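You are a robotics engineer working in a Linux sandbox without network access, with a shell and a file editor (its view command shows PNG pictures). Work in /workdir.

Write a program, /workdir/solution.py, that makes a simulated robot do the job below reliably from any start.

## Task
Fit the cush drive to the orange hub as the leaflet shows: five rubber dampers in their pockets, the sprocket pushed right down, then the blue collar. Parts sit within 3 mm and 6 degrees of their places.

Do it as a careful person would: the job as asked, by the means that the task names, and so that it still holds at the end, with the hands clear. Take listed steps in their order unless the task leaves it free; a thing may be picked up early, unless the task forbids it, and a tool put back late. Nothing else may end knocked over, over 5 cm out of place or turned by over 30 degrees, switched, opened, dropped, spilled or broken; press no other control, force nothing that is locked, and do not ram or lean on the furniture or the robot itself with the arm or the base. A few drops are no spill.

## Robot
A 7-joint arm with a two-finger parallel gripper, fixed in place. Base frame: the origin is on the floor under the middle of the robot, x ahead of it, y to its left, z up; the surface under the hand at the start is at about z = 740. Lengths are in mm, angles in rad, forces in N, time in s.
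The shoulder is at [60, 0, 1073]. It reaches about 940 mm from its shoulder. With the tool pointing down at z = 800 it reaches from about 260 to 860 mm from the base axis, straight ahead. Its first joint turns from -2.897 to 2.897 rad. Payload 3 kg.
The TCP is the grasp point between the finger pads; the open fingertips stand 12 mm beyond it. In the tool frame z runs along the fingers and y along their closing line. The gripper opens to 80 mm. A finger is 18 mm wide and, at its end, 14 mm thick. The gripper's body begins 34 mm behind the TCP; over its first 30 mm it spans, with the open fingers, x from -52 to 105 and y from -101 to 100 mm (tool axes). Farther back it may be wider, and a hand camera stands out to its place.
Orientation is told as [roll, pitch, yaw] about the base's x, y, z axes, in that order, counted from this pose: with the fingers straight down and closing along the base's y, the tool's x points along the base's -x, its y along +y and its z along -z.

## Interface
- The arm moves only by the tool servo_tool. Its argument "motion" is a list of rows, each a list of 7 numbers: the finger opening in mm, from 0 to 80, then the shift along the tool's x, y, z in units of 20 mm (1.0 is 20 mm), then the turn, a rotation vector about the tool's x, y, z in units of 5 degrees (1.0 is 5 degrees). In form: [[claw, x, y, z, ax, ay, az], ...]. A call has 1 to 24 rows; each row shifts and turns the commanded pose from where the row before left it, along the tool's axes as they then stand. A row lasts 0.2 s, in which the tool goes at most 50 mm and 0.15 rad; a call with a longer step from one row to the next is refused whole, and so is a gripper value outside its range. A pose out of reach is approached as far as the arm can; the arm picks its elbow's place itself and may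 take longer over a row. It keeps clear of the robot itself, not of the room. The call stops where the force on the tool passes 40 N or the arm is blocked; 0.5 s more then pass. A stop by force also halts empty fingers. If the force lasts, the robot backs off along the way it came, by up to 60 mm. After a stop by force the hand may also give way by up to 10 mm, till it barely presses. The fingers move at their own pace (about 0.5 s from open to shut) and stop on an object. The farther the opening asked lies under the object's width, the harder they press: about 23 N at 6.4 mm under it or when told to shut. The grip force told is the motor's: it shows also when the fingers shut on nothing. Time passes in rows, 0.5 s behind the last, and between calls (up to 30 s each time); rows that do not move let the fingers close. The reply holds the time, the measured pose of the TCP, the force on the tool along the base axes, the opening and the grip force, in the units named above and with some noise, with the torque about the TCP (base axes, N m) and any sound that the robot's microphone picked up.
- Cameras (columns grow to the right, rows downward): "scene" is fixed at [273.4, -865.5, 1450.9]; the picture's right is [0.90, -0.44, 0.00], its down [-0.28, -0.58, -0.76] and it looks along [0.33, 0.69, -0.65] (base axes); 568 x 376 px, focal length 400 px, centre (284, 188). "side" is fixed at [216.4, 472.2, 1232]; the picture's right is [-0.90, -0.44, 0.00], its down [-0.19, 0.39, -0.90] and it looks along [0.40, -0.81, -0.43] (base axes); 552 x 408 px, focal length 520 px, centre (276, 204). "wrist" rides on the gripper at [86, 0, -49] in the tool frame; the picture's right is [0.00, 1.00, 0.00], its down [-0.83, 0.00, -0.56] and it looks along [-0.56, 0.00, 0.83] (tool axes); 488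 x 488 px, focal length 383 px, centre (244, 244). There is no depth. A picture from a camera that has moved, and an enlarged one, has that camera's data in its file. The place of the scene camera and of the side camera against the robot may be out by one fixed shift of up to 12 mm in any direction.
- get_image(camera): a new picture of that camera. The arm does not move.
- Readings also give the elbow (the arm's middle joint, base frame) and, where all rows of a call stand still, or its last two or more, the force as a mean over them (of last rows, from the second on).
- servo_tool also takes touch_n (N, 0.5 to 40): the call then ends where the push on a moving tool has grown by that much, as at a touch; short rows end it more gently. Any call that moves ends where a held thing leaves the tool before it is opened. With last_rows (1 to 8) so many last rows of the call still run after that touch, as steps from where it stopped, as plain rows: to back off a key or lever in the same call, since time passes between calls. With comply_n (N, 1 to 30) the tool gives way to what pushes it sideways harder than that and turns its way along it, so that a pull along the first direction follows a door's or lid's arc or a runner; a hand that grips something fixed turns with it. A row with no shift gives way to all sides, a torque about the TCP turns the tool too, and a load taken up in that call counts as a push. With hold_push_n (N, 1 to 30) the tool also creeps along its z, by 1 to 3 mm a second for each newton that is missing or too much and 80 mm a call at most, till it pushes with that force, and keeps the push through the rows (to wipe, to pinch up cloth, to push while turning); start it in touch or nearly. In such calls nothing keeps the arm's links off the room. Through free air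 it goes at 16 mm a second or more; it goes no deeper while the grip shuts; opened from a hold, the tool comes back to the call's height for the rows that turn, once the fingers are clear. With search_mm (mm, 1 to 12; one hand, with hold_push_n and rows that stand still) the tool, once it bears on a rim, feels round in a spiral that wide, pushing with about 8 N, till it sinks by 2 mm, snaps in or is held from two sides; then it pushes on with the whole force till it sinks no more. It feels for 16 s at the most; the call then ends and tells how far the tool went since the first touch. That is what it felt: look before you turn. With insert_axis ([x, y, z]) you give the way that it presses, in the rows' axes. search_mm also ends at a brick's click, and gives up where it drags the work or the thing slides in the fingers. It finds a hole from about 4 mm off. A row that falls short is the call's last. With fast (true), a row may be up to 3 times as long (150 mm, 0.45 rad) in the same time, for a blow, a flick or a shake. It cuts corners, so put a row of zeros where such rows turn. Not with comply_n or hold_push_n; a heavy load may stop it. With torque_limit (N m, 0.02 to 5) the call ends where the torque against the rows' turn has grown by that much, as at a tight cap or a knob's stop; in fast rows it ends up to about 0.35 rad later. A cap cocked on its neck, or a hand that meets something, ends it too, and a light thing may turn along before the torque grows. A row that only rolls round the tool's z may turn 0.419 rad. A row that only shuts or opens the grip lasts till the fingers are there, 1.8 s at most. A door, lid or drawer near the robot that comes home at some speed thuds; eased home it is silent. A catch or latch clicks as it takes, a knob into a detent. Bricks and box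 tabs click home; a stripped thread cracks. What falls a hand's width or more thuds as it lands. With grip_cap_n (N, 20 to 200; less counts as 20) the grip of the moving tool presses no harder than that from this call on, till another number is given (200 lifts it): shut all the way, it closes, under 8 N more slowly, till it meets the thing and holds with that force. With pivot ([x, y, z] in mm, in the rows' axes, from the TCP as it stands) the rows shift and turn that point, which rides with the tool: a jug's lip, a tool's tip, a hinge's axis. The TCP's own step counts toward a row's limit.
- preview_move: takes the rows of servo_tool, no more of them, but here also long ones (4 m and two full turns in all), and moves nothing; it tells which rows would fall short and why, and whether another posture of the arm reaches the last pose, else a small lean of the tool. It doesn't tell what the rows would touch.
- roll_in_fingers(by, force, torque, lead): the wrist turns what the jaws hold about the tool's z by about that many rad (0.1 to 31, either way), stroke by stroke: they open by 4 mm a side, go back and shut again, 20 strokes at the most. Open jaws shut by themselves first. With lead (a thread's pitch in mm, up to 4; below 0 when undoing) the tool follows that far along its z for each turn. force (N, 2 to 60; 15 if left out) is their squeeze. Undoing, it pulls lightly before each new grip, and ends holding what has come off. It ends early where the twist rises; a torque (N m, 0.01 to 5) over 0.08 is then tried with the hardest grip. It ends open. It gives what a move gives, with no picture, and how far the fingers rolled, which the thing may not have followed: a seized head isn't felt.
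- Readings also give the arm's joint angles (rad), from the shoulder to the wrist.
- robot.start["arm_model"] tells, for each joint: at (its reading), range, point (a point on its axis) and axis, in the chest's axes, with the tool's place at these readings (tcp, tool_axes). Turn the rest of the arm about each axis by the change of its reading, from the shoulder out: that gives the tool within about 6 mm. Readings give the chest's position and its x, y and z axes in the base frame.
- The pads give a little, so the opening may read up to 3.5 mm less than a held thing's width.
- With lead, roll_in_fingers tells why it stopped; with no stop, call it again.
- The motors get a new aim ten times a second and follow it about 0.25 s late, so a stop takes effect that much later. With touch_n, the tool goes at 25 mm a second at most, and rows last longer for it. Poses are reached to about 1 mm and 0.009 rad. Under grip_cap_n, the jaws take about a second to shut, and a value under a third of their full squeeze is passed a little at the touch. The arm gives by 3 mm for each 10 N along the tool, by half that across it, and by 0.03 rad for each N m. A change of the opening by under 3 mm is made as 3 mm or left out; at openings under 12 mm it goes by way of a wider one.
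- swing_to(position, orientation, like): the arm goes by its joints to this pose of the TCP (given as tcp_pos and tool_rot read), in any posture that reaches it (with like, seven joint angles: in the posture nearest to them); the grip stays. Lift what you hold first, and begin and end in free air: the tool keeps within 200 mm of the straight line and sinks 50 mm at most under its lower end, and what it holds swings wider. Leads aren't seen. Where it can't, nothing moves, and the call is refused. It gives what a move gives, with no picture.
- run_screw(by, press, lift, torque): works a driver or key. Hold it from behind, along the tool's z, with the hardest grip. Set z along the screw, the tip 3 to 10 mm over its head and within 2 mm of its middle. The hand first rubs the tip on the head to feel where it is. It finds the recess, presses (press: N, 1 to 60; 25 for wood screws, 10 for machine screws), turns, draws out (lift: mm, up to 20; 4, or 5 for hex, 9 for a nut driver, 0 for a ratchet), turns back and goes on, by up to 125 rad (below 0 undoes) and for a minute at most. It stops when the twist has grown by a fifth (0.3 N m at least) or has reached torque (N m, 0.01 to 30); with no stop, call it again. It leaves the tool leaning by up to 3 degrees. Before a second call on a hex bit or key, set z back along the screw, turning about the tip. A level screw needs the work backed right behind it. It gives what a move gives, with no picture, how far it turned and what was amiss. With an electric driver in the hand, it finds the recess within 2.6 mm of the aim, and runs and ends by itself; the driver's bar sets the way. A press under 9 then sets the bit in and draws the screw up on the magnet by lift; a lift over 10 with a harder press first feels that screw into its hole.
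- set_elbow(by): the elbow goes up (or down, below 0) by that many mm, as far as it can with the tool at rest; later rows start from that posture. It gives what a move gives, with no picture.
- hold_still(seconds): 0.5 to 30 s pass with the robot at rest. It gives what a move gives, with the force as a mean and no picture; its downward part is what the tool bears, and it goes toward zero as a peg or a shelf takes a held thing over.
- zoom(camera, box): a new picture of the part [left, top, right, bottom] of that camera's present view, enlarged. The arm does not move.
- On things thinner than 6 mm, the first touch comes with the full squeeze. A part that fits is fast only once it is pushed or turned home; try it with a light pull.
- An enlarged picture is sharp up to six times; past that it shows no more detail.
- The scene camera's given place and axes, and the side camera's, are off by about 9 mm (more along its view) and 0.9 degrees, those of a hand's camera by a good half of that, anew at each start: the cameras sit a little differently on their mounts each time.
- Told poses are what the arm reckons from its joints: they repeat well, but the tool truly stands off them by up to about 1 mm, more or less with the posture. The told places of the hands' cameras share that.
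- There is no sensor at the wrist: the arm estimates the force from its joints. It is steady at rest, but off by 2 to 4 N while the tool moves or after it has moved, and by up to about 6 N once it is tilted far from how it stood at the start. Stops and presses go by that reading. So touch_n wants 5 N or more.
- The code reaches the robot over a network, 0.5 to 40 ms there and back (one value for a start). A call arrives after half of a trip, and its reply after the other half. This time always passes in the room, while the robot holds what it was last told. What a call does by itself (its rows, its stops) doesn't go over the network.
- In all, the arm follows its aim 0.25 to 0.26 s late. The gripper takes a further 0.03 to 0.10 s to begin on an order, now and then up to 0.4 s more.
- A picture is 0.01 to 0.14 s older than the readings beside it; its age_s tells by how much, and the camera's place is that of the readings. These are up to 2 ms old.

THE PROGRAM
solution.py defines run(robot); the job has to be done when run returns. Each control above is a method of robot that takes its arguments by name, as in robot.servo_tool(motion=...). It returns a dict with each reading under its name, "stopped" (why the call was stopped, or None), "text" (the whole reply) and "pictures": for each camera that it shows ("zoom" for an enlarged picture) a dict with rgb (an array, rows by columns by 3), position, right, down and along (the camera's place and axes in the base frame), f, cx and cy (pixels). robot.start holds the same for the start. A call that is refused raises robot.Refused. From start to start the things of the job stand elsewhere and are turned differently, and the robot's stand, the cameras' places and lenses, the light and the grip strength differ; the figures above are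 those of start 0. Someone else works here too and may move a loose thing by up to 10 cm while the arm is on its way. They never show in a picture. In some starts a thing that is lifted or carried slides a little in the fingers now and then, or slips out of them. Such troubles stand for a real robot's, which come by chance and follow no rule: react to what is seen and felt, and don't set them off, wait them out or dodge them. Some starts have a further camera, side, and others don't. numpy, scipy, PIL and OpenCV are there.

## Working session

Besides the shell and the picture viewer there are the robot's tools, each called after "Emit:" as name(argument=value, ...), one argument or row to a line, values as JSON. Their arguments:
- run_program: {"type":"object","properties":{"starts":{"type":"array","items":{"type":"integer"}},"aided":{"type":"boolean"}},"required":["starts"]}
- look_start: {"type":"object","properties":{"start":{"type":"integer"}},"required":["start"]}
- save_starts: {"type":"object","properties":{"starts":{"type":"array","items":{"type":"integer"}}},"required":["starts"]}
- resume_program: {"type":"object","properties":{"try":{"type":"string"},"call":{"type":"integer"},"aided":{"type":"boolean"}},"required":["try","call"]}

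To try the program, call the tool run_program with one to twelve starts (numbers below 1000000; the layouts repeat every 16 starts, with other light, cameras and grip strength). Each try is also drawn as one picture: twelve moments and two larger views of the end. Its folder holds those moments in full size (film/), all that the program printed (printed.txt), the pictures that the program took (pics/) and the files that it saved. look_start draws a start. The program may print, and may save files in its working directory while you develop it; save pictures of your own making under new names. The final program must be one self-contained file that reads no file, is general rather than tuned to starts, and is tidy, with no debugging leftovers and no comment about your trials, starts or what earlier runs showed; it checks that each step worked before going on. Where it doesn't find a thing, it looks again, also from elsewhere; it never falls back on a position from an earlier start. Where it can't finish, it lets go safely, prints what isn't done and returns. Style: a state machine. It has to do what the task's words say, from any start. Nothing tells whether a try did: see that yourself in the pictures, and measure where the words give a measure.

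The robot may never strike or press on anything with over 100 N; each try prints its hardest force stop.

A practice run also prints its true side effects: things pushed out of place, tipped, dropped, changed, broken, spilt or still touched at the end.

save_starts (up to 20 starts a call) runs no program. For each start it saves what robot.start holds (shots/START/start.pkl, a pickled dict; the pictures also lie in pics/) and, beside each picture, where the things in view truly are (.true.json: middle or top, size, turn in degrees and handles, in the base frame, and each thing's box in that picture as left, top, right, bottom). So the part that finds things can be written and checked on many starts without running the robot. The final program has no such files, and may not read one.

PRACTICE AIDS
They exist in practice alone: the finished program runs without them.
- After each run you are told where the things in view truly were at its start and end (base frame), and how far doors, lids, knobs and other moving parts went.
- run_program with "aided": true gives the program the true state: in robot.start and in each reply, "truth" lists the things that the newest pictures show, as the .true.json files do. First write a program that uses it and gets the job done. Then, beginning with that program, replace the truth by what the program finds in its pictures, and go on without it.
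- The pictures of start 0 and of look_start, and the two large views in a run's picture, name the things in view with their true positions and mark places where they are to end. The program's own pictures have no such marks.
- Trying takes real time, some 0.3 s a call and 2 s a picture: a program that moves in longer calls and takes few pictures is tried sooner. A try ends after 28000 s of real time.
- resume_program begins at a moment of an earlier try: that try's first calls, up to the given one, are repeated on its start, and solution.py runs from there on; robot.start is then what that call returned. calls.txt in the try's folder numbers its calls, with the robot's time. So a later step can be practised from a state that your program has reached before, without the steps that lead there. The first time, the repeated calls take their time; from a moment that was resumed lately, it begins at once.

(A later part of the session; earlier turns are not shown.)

```bash
cd /workdir; cat src/b_vision.py
```

```text
# -------------------------------------------------------------------- vision

FAR = 1e4


class View:
    """A picture with its camera. A body is a pair of a frame and a solid."""

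    def __init__(self, picture, tool=None, opening=None):
        self.rgb = cv2.GaussianBlur(picture["rgb"].astype(np.float32), (0, 0), 0.7)
        self.size = np.array(self.rgb.shape[1::-1])
        self.focal, self.centre = picture["f"], np.array([picture["cx"], picture["cy"]]) - 0.5
        axes = np.stack([picture["right"], picture["down"], picture["along"]], 1)
        self.camera = pose(picture["position"])
        self.camera[:3, :3] = Rotation.from_matrix(axes).as_matrix()
        self.tool, self.opening = tool, opening
        self.fingers = [] if tool is None else [(tool, solid) for solid in fingers(opening)]

    @property
    def eye(self):
        return self.camera[:3, 3]

    def local(self, points):
        return (points - self.eye) @ self.camera[:3, :3]

    def pixels(self, local):
        return self.centre + self.focal * local[..., :2] / np.maximum(local[..., 2:], 1.0)

    def project(self, points):
        return self.pixels(self.local(points))

    def at_level(self, points, z):
        """Where the sight lines through the points cross that level."""
        rays = points - self.eye
        return self.eye + rays * (z - self.eye[2]) / np.minimum(rays[..., 2:], -1e-6)

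    def point(self, pixel, z):
        ray = np.append((np.asarray(pixel) - self.centre) / self.focal, 1)
        return self.at_level(placed(self.camera, ray), z)

    def sample(self, image, points, order=1):
        """The image's values at these points of the room; zero outside the picture."""
        pixels = self.project(points)
        return map_coordinates(image.astype(np.float32), [pixels[..., 1], pixels[..., 0]], order=order)

    def plan(self, image, middle, cells, cell):
        """The image as seen from above, on a level square of cells to each side of middle."""
        steps = np.arange(-cells, cells + 1) * cell
        x, y = np.meshgrid(steps, steps)
        return self.sample(image, np.stack([x, y, 0 * x], -1) + middle)

    def cover(self, bodies, grow=0):
        """The mask of the pixels that the bodies fill."""
        mask = np.zeros(self.rgb.shape[:2], np.uint8)
        for frame, solid in bodies:
            corners = self.local(placed(frame, solid.corners))
            front, back = corners[corners[:, 2] >= 10], corners[corners[:, 2] < 10]
            if len(front):
                share = (front[:, None, 2:] - 10) / (front[:, None, 2:] - back[:, 2:])
                cut = (front[:, None] + share * (back - front[:, None])).reshape(-1, 3)
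                hull = cv2.convexHull(np.round(self.pixels(np.vstack([front, cut]))).astype(np.int32))
                cv2.fillConvexPoly(mask, hull, 1)
        return cv2.dilate(mask, np.ones((2 * grow + 1,) * 2, np.uint8)) > 0

    def outside(self, bodies, points, grow):
        if not bodies:
            return np.ones(len(points), bool)
        return self.sample(self.cover(bodies, grow), points) < 0.5

    def clear(self, bodies=(), grow=3):
        """The mask of the pixels that neither the fingers nor these bodies fill."""
        mask = ~self.cover(self.fingers + list(bodies), grow)
        mask[:3] = mask[-3:] = mask[:, :3] = mask[:, -3:] = False
        return mask

    def depth(self, bodies):
        """How far each pixel sees till it meets one of the bodies."""
        depth = np.full(self.rgb.shape[:2], FAR)
        for frame, solid in bodies:
            rows, columns = np.nonzero(self.cover([(frame, solid)]))
            camera = inv(frame) @ self.camera
            rays = np.c_[(np.c_[columns, rows] - self.centre) / self.focal, np.ones(len(rows))]
            closing = -rays @ (solid.planes[:, :3] @ camera[:3, :3]).T
            entry = np.where(closing > 0, solid.planes @ camera[:, 3] / np.maximum(closing, 1e-9), 0).max(1)
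            depth[rows, columns] = np.minimum(depth[rows, columns], entry)
        return depth

    def shows(self, depth, points):
        return self.sample(depth, points, order=0) > self.local(points)[..., 2] - 3

    @cached_property
    def colours(self):
        """Masks of the colours that matter, balanced on the wood of the bench."""
        red, green, blue = np.moveaxis(np.log(self.rgb + 8), -1, 0)
        warm, yellow, light = red - green, green - blue, self.rgb.mean(2)
        woody = (abs(warm - 0.22) < 0.14) & (abs(yellow - 0.4) < 0.18) & (light > 60)
        if woody.mean() > 0.05:
            warm = warm + 0.22 - np.median(warm[woody])
            yellow = yellow + 0.38 - np.median(yellow[woody])
        light = light / (np.median(light[woody]) if woody.mean() > 0.05 else 120)
        gold = (yellow - 1.8 * warm > 0.2) & (yellow > 0.33)
        bluish = warm + yellow < -0.17
        return {"wood": (abs(warm - 0.25) < 0.12) & (abs(yellow - 0.43) < 0.17) & ~gold & (light > 0.4),
                "orange": (warm > 0.4) & (yellow > 0.55) & (warm < yellow) & (light > 0.35),
                "gold": gold,
                "blue": bluish,
                "dark": ~bluish & (((yellow < 0.24) & (light < 0.72)) | ((yellow < 0.34) & (light < 0.36))),
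                "grey": ~bluish & (yellow < 0.22) & (warm < 0.22),
                "white": ~bluish & (yellow < 0.22) & (warm < 0.17) & (light > 0.95)}

    @cached_property
    def bench_top(self):
        """The mask of the pixels that lie within the wood's outline."""
        wood = cv2.morphologyEx(self.colours["wood"].astype(np.uint8), cv2.MORPH_OPEN, np.ones((9, 9)))
        if wood.any():
            cv2.fillConvexPoly(wood, cv2.convexHull(cv2.findNonZero(wood)), 1)
        return wood > 0

    def edge_profiles(self, frame, edges, window):
        """Pixels, outward normals, offsets along them and the contrast found at each offset."""
        pixels = self.project(placed(frame, edges.points))
        along = unit(self.project(placed(frame, edges.points + 0.1 * edges.tangents)) - pixels)
        out = self.project(placed(frame, edges.points + 0.1 * edges.outward)) - pixels
        normals = along[:, ::-1] * (1, -1)
        normals *= np.sign((normals * out).sum(1))[:, None]
        offsets = np.arange(-window - 1, window + 1.1, 0.5)
        lines = pixels[:, None] + offsets[:, None] * normals[:, None]
        colour = sum(cv2.remap(self.rgb, (lines + step * along[:, None]).astype(np.float32), None,
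                               cv2.INTER_LINEAR, borderMode=cv2.BORDER_REPLICATE)
                     for step in (-1.5, 0, 1.5)) / 3
        change = colour[:, 2:] - colour[:, :-2]
        contrast = np.where(edges.cues.any(1)[:, None], (change * edges.cues[:, None]).sum(2),
                            abs(change @ BRIGHTER))
        return pixels, normals, offsets[1:-1], contrast

    def match_edges(self, frame, edges, window):
        """The model points that have an edge within the window, its pixels and its normals."""
        pixels, normals, offsets, contrast = self.edge_profiles(frame, edges, window)
        peak = (contrast[:, 1:-1] >= contrast[:, :-2]) & (contrast[:, 1:-1] > contrast[:, 2:])
        merit = peak * np.minimum(contrast[:, 1:-1], 12) * (1 - 0.4 * abs(offsets[1:-1]) / window)
        best, row = merit.argmax(1) + 1, np.arange(len(pixels))
        before, at, after = (contrast[row, best + k] for k in (-1, 0, 1))
        offset = offsets[best] + 0.25 * (before - after) / np.minimum(before - 2 * at + after, -1e-6)
        found = (merit.max(1) > 0) & (at > 2)
        return edges.points[found], (pixels + offset[:, None] * normals)[found], normals[found]

    def misfit(self, frame, matches):
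        points, pixels, normals = matches
        return ((self.project(placed(frame, points)) - pixels) * normals).sum(1)


def solve(misfit, spread, start):
    """Robust least squares on misfits in pixels; each unknown is expected within its spread of zero."""
    values, prior = start, 1 / np.square(spread)
    for _ in range(5):
        errors = misfit(values)
        slopes = np.stack([misfit(values + 1e-5 * step) - errors for step in np.eye(len(values))], 1) / 1e-5
        weights = 1 / (1 + (errors / max(0.5, 2 * np.median(abs(errors)))) ** 2)
        values = values - np.linalg.solve(slopes.T @ (slopes * weights[:, None]) + np.diag(prior),
                                          slopes.T @ (weights * errors) + prior * values)
    return values


@dataclass
class Fit:
    frame: np.ndarray
    support: float = 0.0
    visible: float = 0.0
    matches: dict = None


def refine(depths, shape, start, spread, windows):
    """Moves a shape from start till its edges lie on the pictures'; depths tells how far each view sees.

    support is the share of the unhidden edges that do, visible the share that is unhidden.
    """
    def misfit(twist):
        frame = nudged(start, twist, shape.middle)
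        return np.concatenate([view.misfit(frame, match) for view, match in matches.items()])

    twist, fit = np.zeros(6), Fit(start)
    for window in windows:
        matches, shown = {}, []
        for view, depth in depths.items():
            edges = shape.edges(view, fit.frame)
            free = view.shows(depth, placed(fit.frame, edges.points))
            shown.extend(free)
            if free.sum() > 15:
                matches[view] = view.match_edges(fit.frame, edges.only(free), window)
        if sum(len(match[0]) for match in matches.values()) < 12:
            return Fit(start)
        twist = solve(misfit, spread, twist)
        tolerance = max(0.8, *(0.27 * view.focal / norm(start[:3, 3] - view.eye) for view in matches))
        support = (abs(misfit(twist)) < tolerance).sum() / sum(shown)
        fit = Fit(nudged(start, twist, shape.middle), support, np.mean(shown), matches)
    return fit


def blobs(mask, least):
    count, labels, stats, centres = cv2.connectedComponentsWithStats(mask.astype(np.uint8))
    return [(labels == k, centres[k]) for k in range(1, count) if stats[k, cv2.CC_STAT_AREA] >= least]


def wheel_spots(view, wheel, level, clear=True):
    """Places at that level where a grey disc lies in a rim of the wheel's colour, the likeliest first."""
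    colour, grey = view.colours[wheel.colour] & clear, view.colours["grey"]
    found = []
    for _, pixel in blobs(cv2.morphologyEx(colour.astype(np.uint8), cv2.MORPH_CLOSE, np.ones((5, 5))), 60):
        steps = np.arange(-96, 97, 4.0)
        spots = view.point(pixel, level) + np.array([(x, y, 0) for x in steps for y in steps])
        near_side = wheel.rim[wheel.rim[:, :2] @ (view.eye - spots.mean(0))[:2] > 0]
        score = (view.sample(colour, spots[:, None] + near_side).mean(1)
                 * view.sample(grey, spots[:, None] + circle(wheel.grey_radius - 7)).mean(1))
        found.append((score.max(), spots[score.argmax()]))
    return [spot for score, spot in sorted(found, key=lambda item: -item[0]) if score > 0.4]


def fit_wheel(view, wheel, near, tilt=0.01):
    """The hub or the upturned sprocket in a close view, from a rough place and no idea of its heading."""
    cells, beyond = 110, np.hypot(*np.mgrid[-72:73, -72:73]) - wheel.grey_radius
    rim, top = abs(beyond - 1.9) < 1.5, abs(beyond + 3.4) < 2.5
    score = cv2.matchTemplate(view.plan(view.rgb @ wheel.cue, near, cells, 1.0),
                              (rim / rim.sum() - top / top.sum()).astype(np.float32), cv2.TM_CCORR)
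    middle = near + np.append(np.array(cv2.minMaxLoc(score)[3]) - (cells - 72), 0)
    yaws = np.arange(72) * SECTOR / 72
    contrast = [np.minimum(view.edge_profiles(pose(middle, yaw), wheel.spokes, 0.5)[3].max(1), 15).mean()
                for yaw in yaws]
    start = pose(middle, yaws[np.argmax(contrast)])
    return refine({view: FAR * view.clear()}, wheel, start, (5, 5, 8, tilt, tilt, 0.05), (4, 3, 2, 2))


def stencil(view, shape, frame, middle, cells):
    """The plan around middle that this shape's colour would fill."""
    image = np.zeros((2 * cells + 1,) * 2, np.uint8)
    for solids, value in ((shape.coloured, 1), (shape.uncoloured, 0)):
        for solid in solids:
            corners = (view.at_level(placed(frame, solid.corners), middle[2]) - middle)[:, :2]
            hull = cv2.convexHull(np.round(8 * (corners / shape.cell + cells)).astype(np.int32))
            cv2.fillConvexPoly(image, hull, value, shift=3)
    return image


def best_stencil(view, shape, evidence, middle, frames):
    """Slides each of the frames about middle; gives the best score and the frame that has it."""
    size = int((norm(part_skin(shape) - shape.middle, axis=1).max() + 14) / shape.cell)
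    plan = view.plan(evidence, middle, 2 * size, shape.cell)
    best = (-np.inf, None)
    for frame in frames:
        inside = stencil(view, shape, frame, middle, size)
        around = cv2.dilate(inside, np.ones((7, 7), np.uint8)) - inside
        score = cv2.matchTemplate(plan, (inside - 1.0 * around).astype(np.float32), cv2.TM_CCORR)
        _, top, _, cell = cv2.minMaxLoc(score / max(1, inside.sum() + around.sum()))
        if top > best[0]:
            best = (top, shifted(frame, np.append((np.array(cell) - size) * shape.cell, 0)))
    return best


def find_parts(view, shape, level, clear):
    """The parts of this shape that stand at that level in the clear part of the view."""
    colour = view.colours[shape.colour] & clear
    left, parts = cv2.morphologyEx(colour.astype(np.uint8), cv2.MORPH_OPEN, np.ones((2, 2))) > 0, []
    queue = blobs(left, 25)
    while queue:
        blob, pixel = queue.pop()
        middle = view.point(pixel, level + shape.middle[2])
        distance = norm(middle - view.eye)
        if distance > 850 or view.bench_top[blob].mean() < 0.5:
            continue
        foot = np.append(middle[:2], level)
        share = blob.sum() / max(1, view.cover([(pose(foot), solid) for solid in shape.coloured]).sum())
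        if not 0.25 < share < 4:
            continue
        evidence = np.where(blob, 1.0, np.where(clear & ~colour, -1.0, 0.0))
        score, frame = best_stencil(view, shape, evidence, middle, [pose(foot, yaw) for yaw in shape.yaws])
        if score < 0.35:
            continue
        reach = max(3, round(3 * view.focal / distance))
        spread = (4, 4, 1, 0.005, 0.005, 0.15 if len(shape.yaws) > 1 else 1e-4)
        fit = refine({view: FAR * clear}, shape, frame, spread, (reach, reach / 2 + 1, 2, 2))
        if fit.support > 0.6 and fit.visible > 0.5:
            parts.append(Part(shape, fit.frame, distance, fit.support))
            queue += blobs(blob & ~view.cover(parts[-1].bodies, 2), 25)
    return parts


def colour_share(view, part, clear):
    """How much of the part's place in the picture has its colour; nan where that place is mostly hidden."""
    solids = part.shape.coloured
    corners = placed(part.frame, np.vstack([solid.corners for solid in solids]))
    place = view.cover([(part.frame, solid) for solid in solids]) & clear
    place &= ~view.cover([(part.frame, solid) for solid in part.shape.uncoloured])
    if view.sample(clear, corners).mean() < 0.5 or place.sum() < 20:
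        return np.nan
    return view.colours[part.shape.colour][place].mean()


def upside_down(view, frame, evidence):
    """Whether the background, seen through a damper's slot, puts the web at the slot's other end."""
    lobes = view.cover([(frame, lobe) for lobe in DAMPER.solids[:2]], 3)
    web, other = (view.cover([(way, DAMPER.solids[2])]) & ~lobes for way in (frame, turned_over(DAMPER, frame)))
    return evidence[other].sum() - evidence[web].sum() > 0.4 * (web ^ other).sum() + 40


def fit_held(view, shape, grip, hold, clear):
    """The part between the fingers, which squeeze it, and in which it may have slid or swung from its hold."""
    squeeze = np.eye(4)
    squeeze[:3, :3] -= np.outer(grip.axis, grip.axis) * shape.softness * (1 - view.opening / grip.width)
    spread, windows = (3, 3, 3, 0.1, 0.1, 0.1 if len(shape.yaws) > 1 else 1e-4), (12, 6, 3, 2, 2)
    evidence = np.where(view.colours[shape.colour], 1.0, -1.0) * clear

    def overlap(frame):
        place = view.cover([(frame, solid) for solid in shape.coloured])
        return evidence[place & ~view.cover([(frame, solid) for solid in shape.uncoloured[:1]])].sum()

    depths = {view: FAR * clear}
    fit = max((refine(depths, shape, view.tool @ hold @ squeeze, spread, windows[skip:]) for skip in (0, 2)),
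              key=lambda fit: fit.support)
    if fit.support < 0.85:
        slips = itertools.product(range(-8, 9, 4), range(-4, 13, 4), np.arange(-0.6, 0.61, 0.15))
        starts = [view.tool @ pose((x, 0, z), pitch=swing) @ hold @ squeeze for x, z, swing in slips]
        fits = [refine(depths, shape, start, spread, windows) for start in sorted(starts, key=overlap)[-4:]]
        fit = max([fit] + fits, key=lambda fit: fit.support)
    if shape is DAMPER and fit.support > 0.6 and upside_down(view, fit.frame, evidence):
        fit = refine(depths, shape, turned_over(shape, fit.frame), spread, windows)
    return Fit(fit.frame @ inv(squeeze), fit.support, fit.visible)


def distinct(turns, scores, count):
    """The indices of the best turns that differ from each other, also when turned over."""
    chosen, left = [], np.argsort(-scores)
    while len(left) and len(chosen) < count:
        chosen.append(left[0])
        cosines = (turns[left] * turns[left[0]]).sum(1)
        left = left[cosines[:, 0] + abs(cosines[:, 1] + cosines[:, 2]) < 1 + 2 * np.cos(0.4)]
    return chosen


def likely_poses(shape, score, spots):
    """A random search about the best of the spots; score rates clouds of points on the shape's surface."""
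    rng, dots = np.random.default_rng(0), shape.dots - shape.middle

    def random_turns(count, spread):
        return Rotation.from_rotvec(rng.normal(0, spread, (count, 3))).as_matrix()

    def scores(turns, middles):
        return score(dots @ np.swapaxes(turns, -1, -2) + middles[..., None, :])

    ball = 0.7 * (random_turns(40, 2) @ rng.choice(dots, 40)[..., None])[..., 0]
    turns = random_turns(4000, 2)
    middles = np.tile(spots[score(spots[:, None] + ball).argmax()], (len(turns), 1))
    for count, strides in ((60, (1, 0.8, 0.6, 0.5)), (24, (0.4, 0.3, 0.2, 0.15, 0.1))):
        best = distinct(turns, scores(turns, middles), count)
        turns, middles = turns[best], middles[best]
        for stride in strides:
            wobbles = random_turns(30 * len(best), 0.15 * stride).reshape(30, -1, 3, 3)
            rivals = (np.concatenate([[turns], wobbles @ turns]),
                      np.concatenate([[middles], rng.normal(middles, 5 * stride, (30, len(best), 3))]))
            winners = scores(*rivals).argmax(0)
            turns, middles = (rival[winners, np.arange(len(best))] for rival in rivals)
    return [np.block([[turns[k], (middles[k] - turns[k] @ shape.middle)[:, None]], [np.eye(4)[3]]])
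            for k in distinct(turns, scores(turns, middles), 16)]


def fit_fallen(views, guess, level, bodies, look_alikes):
    """A part that lies any way up near the guess: it keeps inside its colour, and on its edges, in all views."""
    shape = guess.shape
    depths = {view: view.depth(bodies) * view.clear() for view in views}
    evidence = {view: np.where(view.colours[shape.colour] & ~view.cover(look_alikes, 2), 1.0,
                               np.where(view.colours[shape.colour] | view.colours["dark"], 0.2, -1.0))
                for view in views}

    def score(clouds):
        seen = sum(view.sample(evidence[view], clouds) * view.shows(depths[view], clouds) for view in views)
        return np.where(clouds[..., 2] > level - 2, seen, -len(views)).mean(-1)

    def refined(frames, windows):
        fits = [refine(depths, shape, frame, (4, 4, 4, 0.15, 0.15, 0.15), windows) for frame in frames]
        return sorted(fits, key=lambda fit: -fit.support * min(fit.visible, 0.4))

    steps = np.arange(-84, 85, 7)
    spots = np.array(list(itertools.product(steps, steps, range(9, 190, 7)))) + np.append(guess.middle[:2], level)
    starts = [turned_over(shape, start) if shape is not SPROCKET and start[:3, 2] @ guess.frame[:3, 2] < 0 else start
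              for start in likely_poses(shape, score, spots)]
    depths = {view: depth * ~view.cover(look_alikes, 1) for view, depth in depths.items()}
    return refined([fit.frame for fit in refined(starts, (8, 6, 4))[:4]], (6, 4, 3, 2, 2))[0]


def find_leaflet(views, hub, level):
    """The leaflet's foot is a long white edge against the wood."""
    cell, cells, half = 4.0, 150, 58
    middle = np.append(hub[:2, 3], level)
    wood, paper = (np.mean([view.plan(view.colours[name] & view.clear(), middle, cells, cell)
                            for view in views], 0) for name in ("wood", "white"))
    evidence = ((paper - wood) / np.maximum(paper + wood, 0.1)).astype(np.float32)
    y, x = np.mgrid[-half:half + 1, -half:half + 1] * cell
    outward, best = heading(hub[:3, 3]), (0.45, None)
    for yaw in outward + np.arange(-1.3, 1.3, 0.03):
        ahead, across = x * np.cos(yaw) + y * np.sin(yaw), abs(y * np.cos(yaw) - x * np.sin(yaw))
        sheet = (ahead > 0) & (ahead < 12) & (across < 210)
        bench = (ahead > -12) & (ahead < 12) & (across < 228) & ~sheet
        kernel = 0.5 * (sheet / sheet.sum() - bench / bench.sum())
        _, top, _, spot = cv2.minMaxLoc(cv2.matchTemplate(evidence, kernel.astype(np.float32), cv2.TM_CCORR))
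        if top > best[0]:
            best = (top, pose(middle + np.append((np.array(spot) - (cells - half)) * cell, 0), yaw))
    return best[1]


def find_plate(views, hub, level):
    """The plate's sides follow one of the hub's ribs."""
    frames = [pose(np.append(hub[:2, 3], level), heading(hub[:3, 0]) + k * SECTOR) for k in range(5)]
    corners = np.array([(x, y, 12) for x in (-76, -58, 58, 76) for y in (-76, -58, 58, 76)])
    return max(frames, key=lambda frame: sum(view.sample(view.colours["blue"], placed(frame, corners)).sum()
                                             for view in views))


def calibrate(views, fits):
    """The hub's pose and the camera's mount that agree best with all the views."""
    first = pose(fits[0].frame[:3, 3], heading(fits[0].frame[:3, 0]))
    matches = []
    for view, fit in zip(views, fits):
        points, pixels, normals = fit.matches[view]
        ribs = np.round(wrapped(heading(fit.frame[:3, 0]) - heading(first[:3, 0])) / SECTOR)
        matches.append((placed(pose(yaw=ribs * SECTOR), points), pixels, normals))

    def unpack(values):
        return nudged(first, np.r_[values[:3], 0, 0, values[3]]), nudged(CAMERA_MOUNT, values[4:10])

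    def misfit(values):
        hub, mount = unpack(values)
        errors = []
        for view, match, play in zip(views, matches, values[10:].reshape(-1, 3)):
            view.camera = shifted(view.tool @ mount, play)
            errors.append(view.misfit(hub, match))
        return np.concatenate(errors)

    spread = np.r_[[20] * 3, 0.1, [5] * 3, [0.012] * 3, [0.25] * 3 * len(views)]
    values = solve(misfit, spread, solve(misfit, spread, np.zeros(len(spread))))
    return *unpack(values), np.median(abs(misfit(values))) + abs(values[10:]).max()
```

```bash
cd /workdir; cat src/c_arm.py src/d_bench.py
```

```text
# ----------------------------------------------------------------------- arm

SHOULDER = np.array([60.0, 0.0, 1073.0])
UPPER_ARM, FOREARM, FOREARM_KINK = 326.6, 392.8, 0.2117
HAND_LENGTH, WRIST_OFFSET = 207.0, 88.0
TWIST_MIDDLE, TWIST_SPAN = 0.785, 2.862
ROWS_PER_CALL = 24


class Blocked(Exception):
    """The arm was stopped on its way, or has no clear way."""


class Dropped(Exception):
    """The part is no longer between the fingers."""


def azimuth_of(point):
    return heading(point - SHOULDER)


def radius_of(point):
    return norm((point - SHOULDER)[:2])


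def around_shoulder(azimuth, radius, z):
    return circle(radius, z, [azimuth], SHOULDER)[0]


def posture(tool):
    """The arm's stretch, its wrist's downward bend and sideways swing, and the hand's twist, with the elbow up."""
    along = tool[:3, 2]
    flange = tool[:3, 3] - HAND_LENGTH * along - SHOULDER
    across = outward = unit(np.cross(along, np.cross(UP, flange)))
    for _ in range(3):
        wrist = flange - WRIST_OFFSET * across
        stretch = norm(wrist)
        cosine = (stretch ** 2 + FOREARM ** 2 - UPPER_ARM ** 2) / (2 * stretch * FOREARM)
        dip = np.arccos(np.clip(cosine, -1, 1)) + FOREARM_KINK - np.arcsin(wrist[2] / stretch)
        forearm = np.append(np.cos(dip) * unit(wrist[:2]), -np.sin(dip))
        bend = np.arcsin(forearm @ outward)
        sideways = forearm - (forearm @ along) * along - np.sin(bend) * outward
        across = unit(sideways + max(np.sin(bend), 0.3) * outward)
    twist = np.arctan2(-across @ tool[:3, 1], -across @ tool[:3, 0])
    return stretch, bend, np.arccos(min(1, across @ outward)), TWIST_MIDDLE + wrapped(twist - TWIST_MIDDLE)


def effort(tool):
    """Zero where the arm holds this pose with ease, infinite where it cannot."""
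    stretch, bend, swing, twist = posture(tool)
    if not 290 < stretch < 708 or bend < -0.3 or (bend < 0.2 and swing > 0.7):
        return np.inf
    strains = [(stretch - 670) / 25, (0.5 - bend) / 0.15, (swing - 0.8) / 0.2,
               (abs(twist - TWIST_MIDDLE) - TWIST_SPAN + 0.15) / 0.2]
    return np.square(np.maximum(strains, 0)).sum()


def station_of(tool, twist=None):
    """Azimuth, radius, height, yaw past the azimuth, pitch and roll; the yaw runs on with the hand's twist."""
    roll, pitch, yaw = Rotation.from_matrix((tool @ FINGERS_DOWN)[:3, :3]).as_euler("xyz")
    azimuth, twist = azimuth_of(tool[:3, 3]), posture(tool)[3] if twist is None else twist
    return np.array([azimuth, radius_of(tool[:3, 3]), tool[2, 3],
                     twist + wrapped(yaw - azimuth - twist), pitch, roll])


def tool_at(station):
    return pose(around_shoulder(*station[:3]), station[0] + station[3], *station[4:]) @ FINGERS_DOWN


def sweep(stations, step):
    """Tool poses through the stations, no more than step apart."""
    poses = []
    for start, end in zip(stations, stations[1:]):
        change = end - start
        way = norm([change[0] * max(start[1], end[1]), *change[1:3]])
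        turn = max(abs(change[0] + change[3]), abs(change[3])) + norm(change[4:])
        count = int(np.ceil(max(way / step, turn / min(0.14, 0.004 * step)) - 1e-6))
        poses += [tool_at(start + change * (k + 1) / count) for k in range(count)]
    return poses


class Arm:
    """Moves the tool to poses, and keeps track of its aim and of what it holds."""

    def __init__(self, robot):
        self.robot, self.reading = robot, robot.start
        self.aim = self.tool
        self.claw = 80.0
        self.mount = CAMERA_MOUNT
        self.held_width = None

    @property
    def tool(self):
        return pose(self.reading["tcp_pos"], *self.reading["tool_rot"][::-1]) @ FINGERS_DOWN

    @property
    def opening(self):
        return self.reading["opening"]

    @property
    def station(self):
        return station_of(self.aim, -self.reading["joint angles"][6])

    def follow(self, poses, **options):
        """Runs through the poses; tells whether it got to the last."""
        for first in range(0, len(poses), ROWS_PER_CALL):
            chunk = poses[first:first + ROWS_PER_CALL]
            steps = [inv(start) @ end for start, end in zip([self.aim] + chunk, chunk)]
            rows = [np.r_[self.claw, step[:3, 3] / 20, twist_between(np.eye(4), step)[3:] / np.radians(5)]
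                    for step in steps]
            self.reading = self.robot.servo_tool(motion=np.array(rows).tolist(), **options)
            error = twist_between(chunk[-1], self.tool)
            reached = not self.reading["stopped"] and alike(chunk[-1], self.tool, 8, 0.08)
            on_aim = reached and alike(chunk[-1], self.tool, 1.8, 0.02)
            self.aim = nudged(chunk[-1], 0.3 * error) if on_aim else self.tool
            if self.held_width and self.opening < self.held_width - 9:
                self.held_width = None
                raise Dropped
            if not reached:
                return False
        return True

    def line(self, target, step=20.0, **options):
        """Goes straight to the target; tells whether it got there."""
        twist = twist_between(self.aim, target)
        count = int(max(norm(twist[:3]) / step, norm(twist[3:]) / 0.08)) + 1
        return self.follow([nudged(self.aim, twist * (k + 1) / count) for k in range(count)], **options)

    def move(self, target, step=20.0):
        if not self.line(target, step):
            raise Blocked

    def rise(self, height, step=20.0):
        self.move(raised(self.aim, height), step)

    def raise_elbow(self):
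        """Turning the hand far swings the elbow out; this brings it back over the line to the wrist."""
        elbow = np.array(self.reading["elbow"]) - SHOULDER
        flange = placed(self.tool, (0, 0, -HAND_LENGTH)) - SHOULDER
        twist = self.reading["joint angles"][6] + TWIST_MIDDLE
        if abs(elbow @ unit(np.cross(UP, flange))) > 70 and abs(twist) < TWIST_SPAN - 0.3:
            self.reading = self.robot.set_elbow(by=150)

    @property
    def wound_up(self):
        return abs(self.reading["joint angles"][2]) > 1.5

    def unwind(self):
        """Swings the arm back to the posture that it started in; the tool must be high above everything."""
        like = [self.station[0], *self.robot.start["joint angles"][1:]]
        self.reading = self.robot.swing_to(position=self.reading["tcp_pos"], orientation=self.reading["tool_rot"],
                                           like=[float(angle) for angle in like])
        self.aim = self.tool

    def set_claw(self, opening):
        self.held_width = None
        if opening != self.claw:
            self.claw = opening
            self.follow([self.aim])

    def take_hold(self, width):
        """Shuts the fingers; tells whether something of that width is between them."""
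        self.set_claw(0)
        if width - 7 < self.opening < width + 2.5:
            self.held_width = width
        return self.held_width is not None

    def push(self, force, direction, seconds):
        axis = self.aim[:3, :3].T @ direction
        self.follow([self.aim] * round(seconds / 0.2), hold_push_n=force, insert_axis=axis.tolist())
        self.aim = pressed = self.tool
        self.line(shifted(pressed, -15 * direction), 5)
        return pressed

    def look(self):
        self.reading = self.robot.hold_still(seconds=0.5)
        view = View(self.robot.get_image(camera="wrist")["pictures"]["wrist"], self.tool, self.opening)
        view.camera = self.tool @ self.mount
        return view

    def fixed_views(self):
        cameras = [name for name in self.robot.start["pictures"] if name != "wrist"]
        return [View(self.robot.get_image(camera=name)["pictures"][name]) for name in cameras]

    def viewpoint(self, point, yaw, distance, lean=0.0, side=0.0):
        """The tool pose that puts the point that far before the camera, and that far to its side."""
        tool = hand_pose((0, 0, 0), yaw, lean)
        return shifted(tool, point - placed(tool @ self.mount, (side, 0, distance)))


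# --------------------------------------------------------------------- bench

ROUGH_BENCH_LEVEL = 740.0
HOVER = 70.0
DETOUR_COST = 8.0
GATE = Hub.axle_height + 14
ROLL_STEP, ROLL_PAST_UPRIGHT = np.radians((6, 108))
LEANS = np.radians(np.arange(-50, 36, 5))
# Turns of the hand off a grip's line, about the upright and about the level: the part follows as it is squeezed.
SKEWS = ((0, 0), (0.25, 0), (-0.25, 0), (0, 0.2), (0, -0.2))


@dataclass
class Plan:
    """Take the part with the tool there; it then goes to a seat (direct), or aside for a better grip."""
    part: Part
    grip: Grip
    tool: np.ndarray
    way_out: np.ndarray
    hold: np.ndarray
    direct: bool

    def backed(self, distance):
        return shifted(self.tool, distance * self.way_out)


@dataclass
class Rest:
    """A way to put a held part down: which way is down for the tool, and the regrips still needed after it."""
    cost: float
    down: np.ndarray
    regrips: int


def cheapest(ratings):
    """A rating yields costs that add up, and then returns its choice; gives the cheapest choice, or None."""
    heap = [(0.0, k, rating) for k, rating in enumerate(ratings)]
    while heap:
        total, k, rating = heapq.heappop(heap)
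        try:
            total += next(rating)
        except StopIteration as end:
            return end.value
        if total < np.inf:
            heapq.heappush(heap, (total, k, rating))
    return None


def in_range(part):
    return 290 < radius_of(part.middle) < 1000


def required(condition):
    return 0.0 if condition else np.inf


def best_rest(shape, hold, opening):
    """The best rest for a part held like this, or None. Let go a little askew, it tips onto the nearest face."""
    corners, along, best = placed(hold, part_skin(shape)), np.array([0, 0, 1]), None
    for (face, regrips), askew in itertools.product(shape.rests, (0, 0.15, 0.3, 0.45)):
        down, cost = hold[:3, :3] @ face, 40 * regrips + 20 * askew
        if down[2] > 0 and (best is None or cost < best.cost):
            down = unit(down + np.tan(askew) * unit(along - down[2] * down))
            lowest = (corners @ down).max()
            if (HAND_CORNERS @ down).max() < lowest - 6 and (fingertips(opening) @ down).max() < lowest + 4:
                best = Rest(cost, down, regrips)
    return best


class Bench:
    """What is known of the things on the bench, and the ways between them."""

    def __init__(self):
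        self.hub = self.plate = self.leaflet = None
        self.loose, self.fitted, self.surveys = [], [], []
        self.failed_grips, self.detour_cost = [], DETOUR_COST

    @property
    def level(self):
        return ROUGH_BENCH_LEVEL if self.hub is None else self.hub[2, 3] - HUB.height

    def missing(self, shape):
        return shape.count - sum(part.shape is shape for part in self.fitted)

    def unseen(self, shape):
        return sum(part.shape is shape for part in self.loose) < self.missing(shape)

    def free_seats(self, shape):
        taken = [part.frame[:3, 3] for part in self.fitted if part.shape is shape]
        return [seat for seat in shape.seats(self.hub) if all(norm(seat[:3, 3] - spot) > 20 for spot in taken)]

    def fixed_bodies(self):
        fixtures = ((self.hub, HUB.body + [HUB.axle]), (self.plate, PLATE), (self.leaflet, [LEAFLET]))
        bodies = [(frame, solid) for frame, solids in fixtures if frame is not None for solid in solids]
        return bodies + bodies_of(self.fitted)

    def bodies(self):
        return self.fixed_bodies() + bodies_of(self.loose)

    def look_alikes(self, shape):
        """The known bodies that may show the colour of this shape."""
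        solids = {DAMPER: DAMPER.solids + [HUB.axle, SPROCKET.boss], SPROCKET: [], COLLAR: PLATE}[shape]
        return [(frame, solid) for frame, solid in self.bodies() if solid is LEAFLET or solid in solids]

    def clearance(self, tools, skin, limit=12.0, bodies=None):
        """The least gap, up to limit, between the skin at these tool poses and anything else."""
        points = np.vstack([placed(tool, skin) for tool in tools])
        low, high = points.min(0) - limit, points.max(0) + limit
        gap = min(limit, points[:, 2].min() - self.level)
        for frame, solid in self.bodies() if bodies is None else bodies:
            corners = placed(frame, solid.corners)
            if (corners.max(0) > low).all() and (corners.min(0) < high).all():
                gap = min(gap, solid.distance(placed(inv(frame), points), limit))
        return gap

    def note(self, view):
        """Brings the list of loose parts up to date with a picture, and gives those found in it."""
        fallen = [part for part in self.loose if part.examined]
        clear, before = view.clear(self.fixed_bodies() + bodies_of(fallen)), self.loose
        self.loose = [part for part in fallen if not colour_share(view, part, view.clear()) < 0.3]
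        for shape in (shape for shape in (DAMPER, SPROCKET, COLLAR) if self.missing(shape)):
            found = [part for part in find_parts(view, shape, self.level, clear) if in_range(part)]
            for part in (part for part in before if part.shape is shape and part not in fallen):
                again = [other for other in found if norm(other.middle - part.middle) < 30]
                if again and again[0].seen_from > 1.5 * part.seen_from and colour_share(view, part, clear) > 0.85:
                    found.remove(again[0])
                elif again or colour_share(view, part, clear) < 0.4:
                    continue
                self.loose.append(part)
            self.loose += found
        return [part for part in self.loose if part not in before]

    def strays(self, view, shape):
        """Guesses of parts, where patches of this shape's colour belong to nothing known; the largest first."""
        on_hub = view.cover([(self.hub, HUB.body[0])] + bodies_of(self.fitted))
        colour = view.colours[shape.colour] & view.clear(self.look_alikes(shape)) & (view.bench_top | on_hub)
        found = []
        for blob, pixel in blobs(cv2.morphologyEx(colour.astype(np.uint8), cv2.MORPH_OPEN, np.ones((4, 4))), 40):
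            level = self.level + HUB.height * (on_hub[blob].mean() > 0.5)
            guess = Part(shape, pose(view.point(pixel, level + shape.middle[2]) - shape.middle))
            share = blob.sum() / max(1, view.cover(guess.bodies).sum())
            if 0.15 < share < 2.5 and norm(guess.middle - view.eye) < 600 and in_range(guess):
                found.append((share, guess))
        guesses = [guess for _, guess in sorted(found, key=lambda item: -item[0])]
        if shape is SPROCKET:
            spots = wheel_spots(view, UPTURNED, self.level + UPTURNED.height, colour)
            guesses = [Part(UPTURNED, pose(spot)) for spot in spots] + guesses
        return guesses

    def route(self, start, target, skin, step, bodies=None):
        """Poses from the station start to the target: up, across as low as is clear, and down.

        Where reach demands it, the way across is tucked in toward the arm, or made with the hand upright.
        """
        end = station_of(target)
        if effort(target) == np.inf or self.clearance([target], skin) < 0:
            return None
        for lift, tuck, upright in sorted(itertools.product(range(0, 330, 30), (0, 60, 160), (0, 50)), key=sum):
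            top, outmost = min(start[2], end[2]) + lift, max(start[1], end[1]) - tuck
            stations = [start, start.copy(), start.copy(), end.copy(), end.copy(), end]
            for station in stations[1:5]:
                station[2] = max(station[2], top)
            for station in stations[2:4]:
                station[1] = min(station[1], outmost)
                station[4:] *= not upright
            across = sweep(stations[1:5], 30)
            if all(effort(tool) < np.inf and self.clearance([tool], skin, 12, bodies) >= 12 for tool in across):
                return sweep(stations, step)
        return None

    def gate_over(self, seat):
        return self.hub[2, 3] + GATE - seat[2, 3]

    def rate_seat(self, station, shape, seat, hold, opening):
        """The hand must reach the seat, and have room to bring the part in far enough to let it go."""
        tool = seat @ inv(hold)
        cost = max(effort(raised(tool, 10)), effort(raised(tool, self.gate_over(seat))))
        cost += 0.1 * abs(station_of(tool)[3] - station[3])
        yield cost
        way = [raised(tool, shape.fitting.release + up) for up in (-1, 30)]
        yield required(self.clearance(way, HAND_SKIN) > 4 and self.clearance(way, hand_skin(opening)) > 0)
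        return cost, seat

    def best_seat(self, station, shape, hold, opening):
        ratings = (self.rate_seat(station, shape, seat, hold, opening) for seat in self.free_seats(shape))
        return cheapest(ratings) or (np.inf, None)

    def rate_grip(self, station, part, grip, axis, lean, skew):
        shape = part.shape
        yield ((lean - shape.lean) / 0.25) ** 2 + 30 * norm(skew) + 0.3 * (not grip.fits)
        point, yaw, roll = placed(part.frame, grip.point), heading(axis) - np.pi / 2, np.arcsin(axis[2])
        tool = hand_pose(point, yaw + skew[0], lean, roll + skew[1])
        lift = max(0, self.level + 2.5 - placed(tool, fingertips(grip.opening))[:, 2].min())
        tool, hold = raised(tool, lift), inv(raised(hand_pose(point, yaw, lean, roll), lift)) @ part.frame
        yield effort(tool) + required(lift < 8)
        change = station_of(tool) - station
        yield 0.25 * abs(change[3]) + 0.3 * (abs(change[3]) > 0.1) + 0.002 * norm([change[0] * station[1], change[1]])
        yield 20 * sum(alike(tool, other, 15, 0.2) for other in self.failed_grips)
        seat_cost = np.inf
        if grip.fits and not any(skew) and (shape is not DAMPER or hold[0, 0] > 0.92):
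            seat_cost = self.best_seat(station + change, shape, hold, grip.opening)[0]
        direct = seat_cost < np.inf
        if direct:
            yield min(seat_cost, DETOUR_COST)
        else:
            yield self.detour_cost
            rest = best_rest(shape, hold, grip.opening)
            yield rest.cost if rest else np.inf
        ways_out = (unit(UP - tool[2, 1] * tool[:3, 1]), -tool[:3, 2])
        cost, plan = cheapest(self.rate_way(station, Plan(part, grip, tool, way_out, hold, direct))
                              for way_out in ways_out) or (np.inf, None)
        yield cost
        return plan

    def rate_way(self, station, plan):
        """The way down to a grip, and out again with the part, costs more the tighter it is."""
        cost = effort(plan.backed(HOVER)) / 4
        yield cost + required(self.clearance([plan.tool], HAND_CORNERS) > 4)
        way = [plan.backed(back) for back in (0, 12, 25, 45, HOVER)]
        gap, wide = self.clearance(way, hand_skin(plan.grip.opening), 4.5), self.clearance(way, HAND_SKIN)
        others = self.fixed_bodies() + bodies_of(part for part in self.loose if part is not plan.part)
        rub = -self.clearance(way[2:], placed(plan.hold, part_skin(plan.part.shape)), 0, others)
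        tightness = 0.5 * (4.5 - gap) + 0.25 * (12 - wide) + rub
        yield tightness + required(gap > 1.8 and wide > 4)
        yield required(self.route(station, way[-1], hand_skin(80), 40) is not None)
        return cost + tightness, plan

    def plan(self, shape, station):
        """The cheapest way to take one of the loose parts of this shape, or None."""
        lines = [(part, grip, side * part.frame[:3, :3] @ grip.axis)
                 for part in self.loose if part.shape is shape for grip in shape.grips for side in (1, -1)]
        return cheapest(self.rate_grip(station, part, grip, axis, lean, skew)
                        for part, grip, axis in lines if abs(axis[2]) < 0.7 for lean in LEANS for skew in SKEWS)

    def open_spots(self, near):
        """Places on the bare bench, with costs that favour room, easy reach and a short way from near."""
        for turn, radius in itertools.product(np.arange(-0.8, 0.81, 0.1), range(380, 731, 50)):
            spot = around_shoulder(azimuth_of(self.hub[:3, 3]) + turn, radius, self.level)
            if max(view.sample(view.colours["wood"], spot + circle(75)).mean() for view in self.surveys) > 0.75:
                room = min(solid.distance(placed(inv(frame), [spot + 10 * UP]), 150) for frame, solid in self.bodies())
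                yield (150 - room) / 15 + abs(radius - 580) / 100 + norm(spot - near) / 400, spot

    def rate_spot(self, station, shape, hold, opening, rest, cost, spot, yaw):
        """A part goes down turned to suit the next grip; one that must be turned further, side on to the arm."""
        yield cost + 3 * abs(np.cos(yaw)) * (rest.regrips > 0)
        pitch, roll = -np.arcsin(rest.down[0]), np.arctan2(-rest.down[1], rest.down[2])
        tool = pose(spot, azimuth_of(spot) + yaw, pitch, roll) @ FINGERS_DOWN
        skin = np.vstack([hand_skin(opening), placed(hold, part_skin(shape))])
        tool = raised(tool, self.level - placed(tool, skin)[:, 2].min())
        yield effort(tool)
        if shape is DAMPER and not rest.regrips:
            yield abs(wrapped(heading(-(tool @ hold)[:3, 0]) - azimuth_of(spot) + 0.25))
        way = [raised(tool, up) for up in (1, 30, 60)]
        yield required(self.clearance(way, HAND_SKIN) > 5 and self.clearance(way, skin) > 0.5)
        yield required(self.route(station, way[1], skin, 30) is not None)
        return tool

    def spot_aside(self, station, shape, hold, opening, rest):
        """The tool pose that puts the held part down in that rest, or None."""
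        return cheapest(self.rate_spot(station, shape, hold, opening, rest, cost, spot, yaw)
                        for cost, spot in self.open_spots(tool_at(station)[:3, 3]) for yaw in np.arange(-2, 3.6, 0.25))

    def rate_roll(self, station, frame, lean):
        """Held by the vane on its x axis, the upturned sprocket rolls over its far rim and falls the rest."""
        skin, frames = part_skin(UPTURNED), [frame]
        for _ in range(round(np.pi / ROLL_STEP)):
            lowest = skin[placed(frames[-1], skin)[:, 2].argmin()]
            rolled = nudged(frames[-1], np.r_[0, 0, 0, -ROLL_STEP * frame[:3, 1]], lowest)
            frames.append(raised(rolled, self.level + 0.5 - placed(rolled, skin)[:, 2].min()))
        tool = hand_pose(placed(frame, UPTURNED.grip.point), heading(frame[:3, 0]), lean)
        tools = [rolled @ inv(frame) @ tool for rolled in frames[:round(ROLL_PAST_UPRIGHT / ROLL_STEP) + 1]]
        way = [tool @ pose((0, 0, -HOVER)), *tools, tools[-1] @ pose((0, 0, -HOVER))]
        landing = circle(110, self.level, 24, frames[-1][:2, 3])
        on_top = np.max([view.sample(view.bench_top, landing) for view in self.surveys], 0).mean()
        yield max(map(effort, way)) + 40 * (1 - on_top) + ((radius_of(landing.mean(0)) - 600) / 120) ** 2
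        yield required(abs(np.diff([posture(tool)[3] for tool in way])).max() < 0.6)
        yield required(self.clearance(frames[1:], skin) > 0)
        yield required(self.clearance(way, hand_skin(UPTURNED.grip.opening)) > 3)
        bodies = self.bodies() + Part(UPTURNED, frame).bodies
        route = self.route(station, way[0], hand_skin(80), 40, bodies)
        yield required(route is not None)
        return route, tools

    def roll(self, station, frame):
        """The route to an upturned sprocket and the tool poses that roll it over, or None."""
        return cheapest(self.rate_roll(station, frame @ pose(yaw=k * SECTOR), lean)
                        for k in range(5) for lean in np.radians(np.arange(-66, -35, 6)))
```

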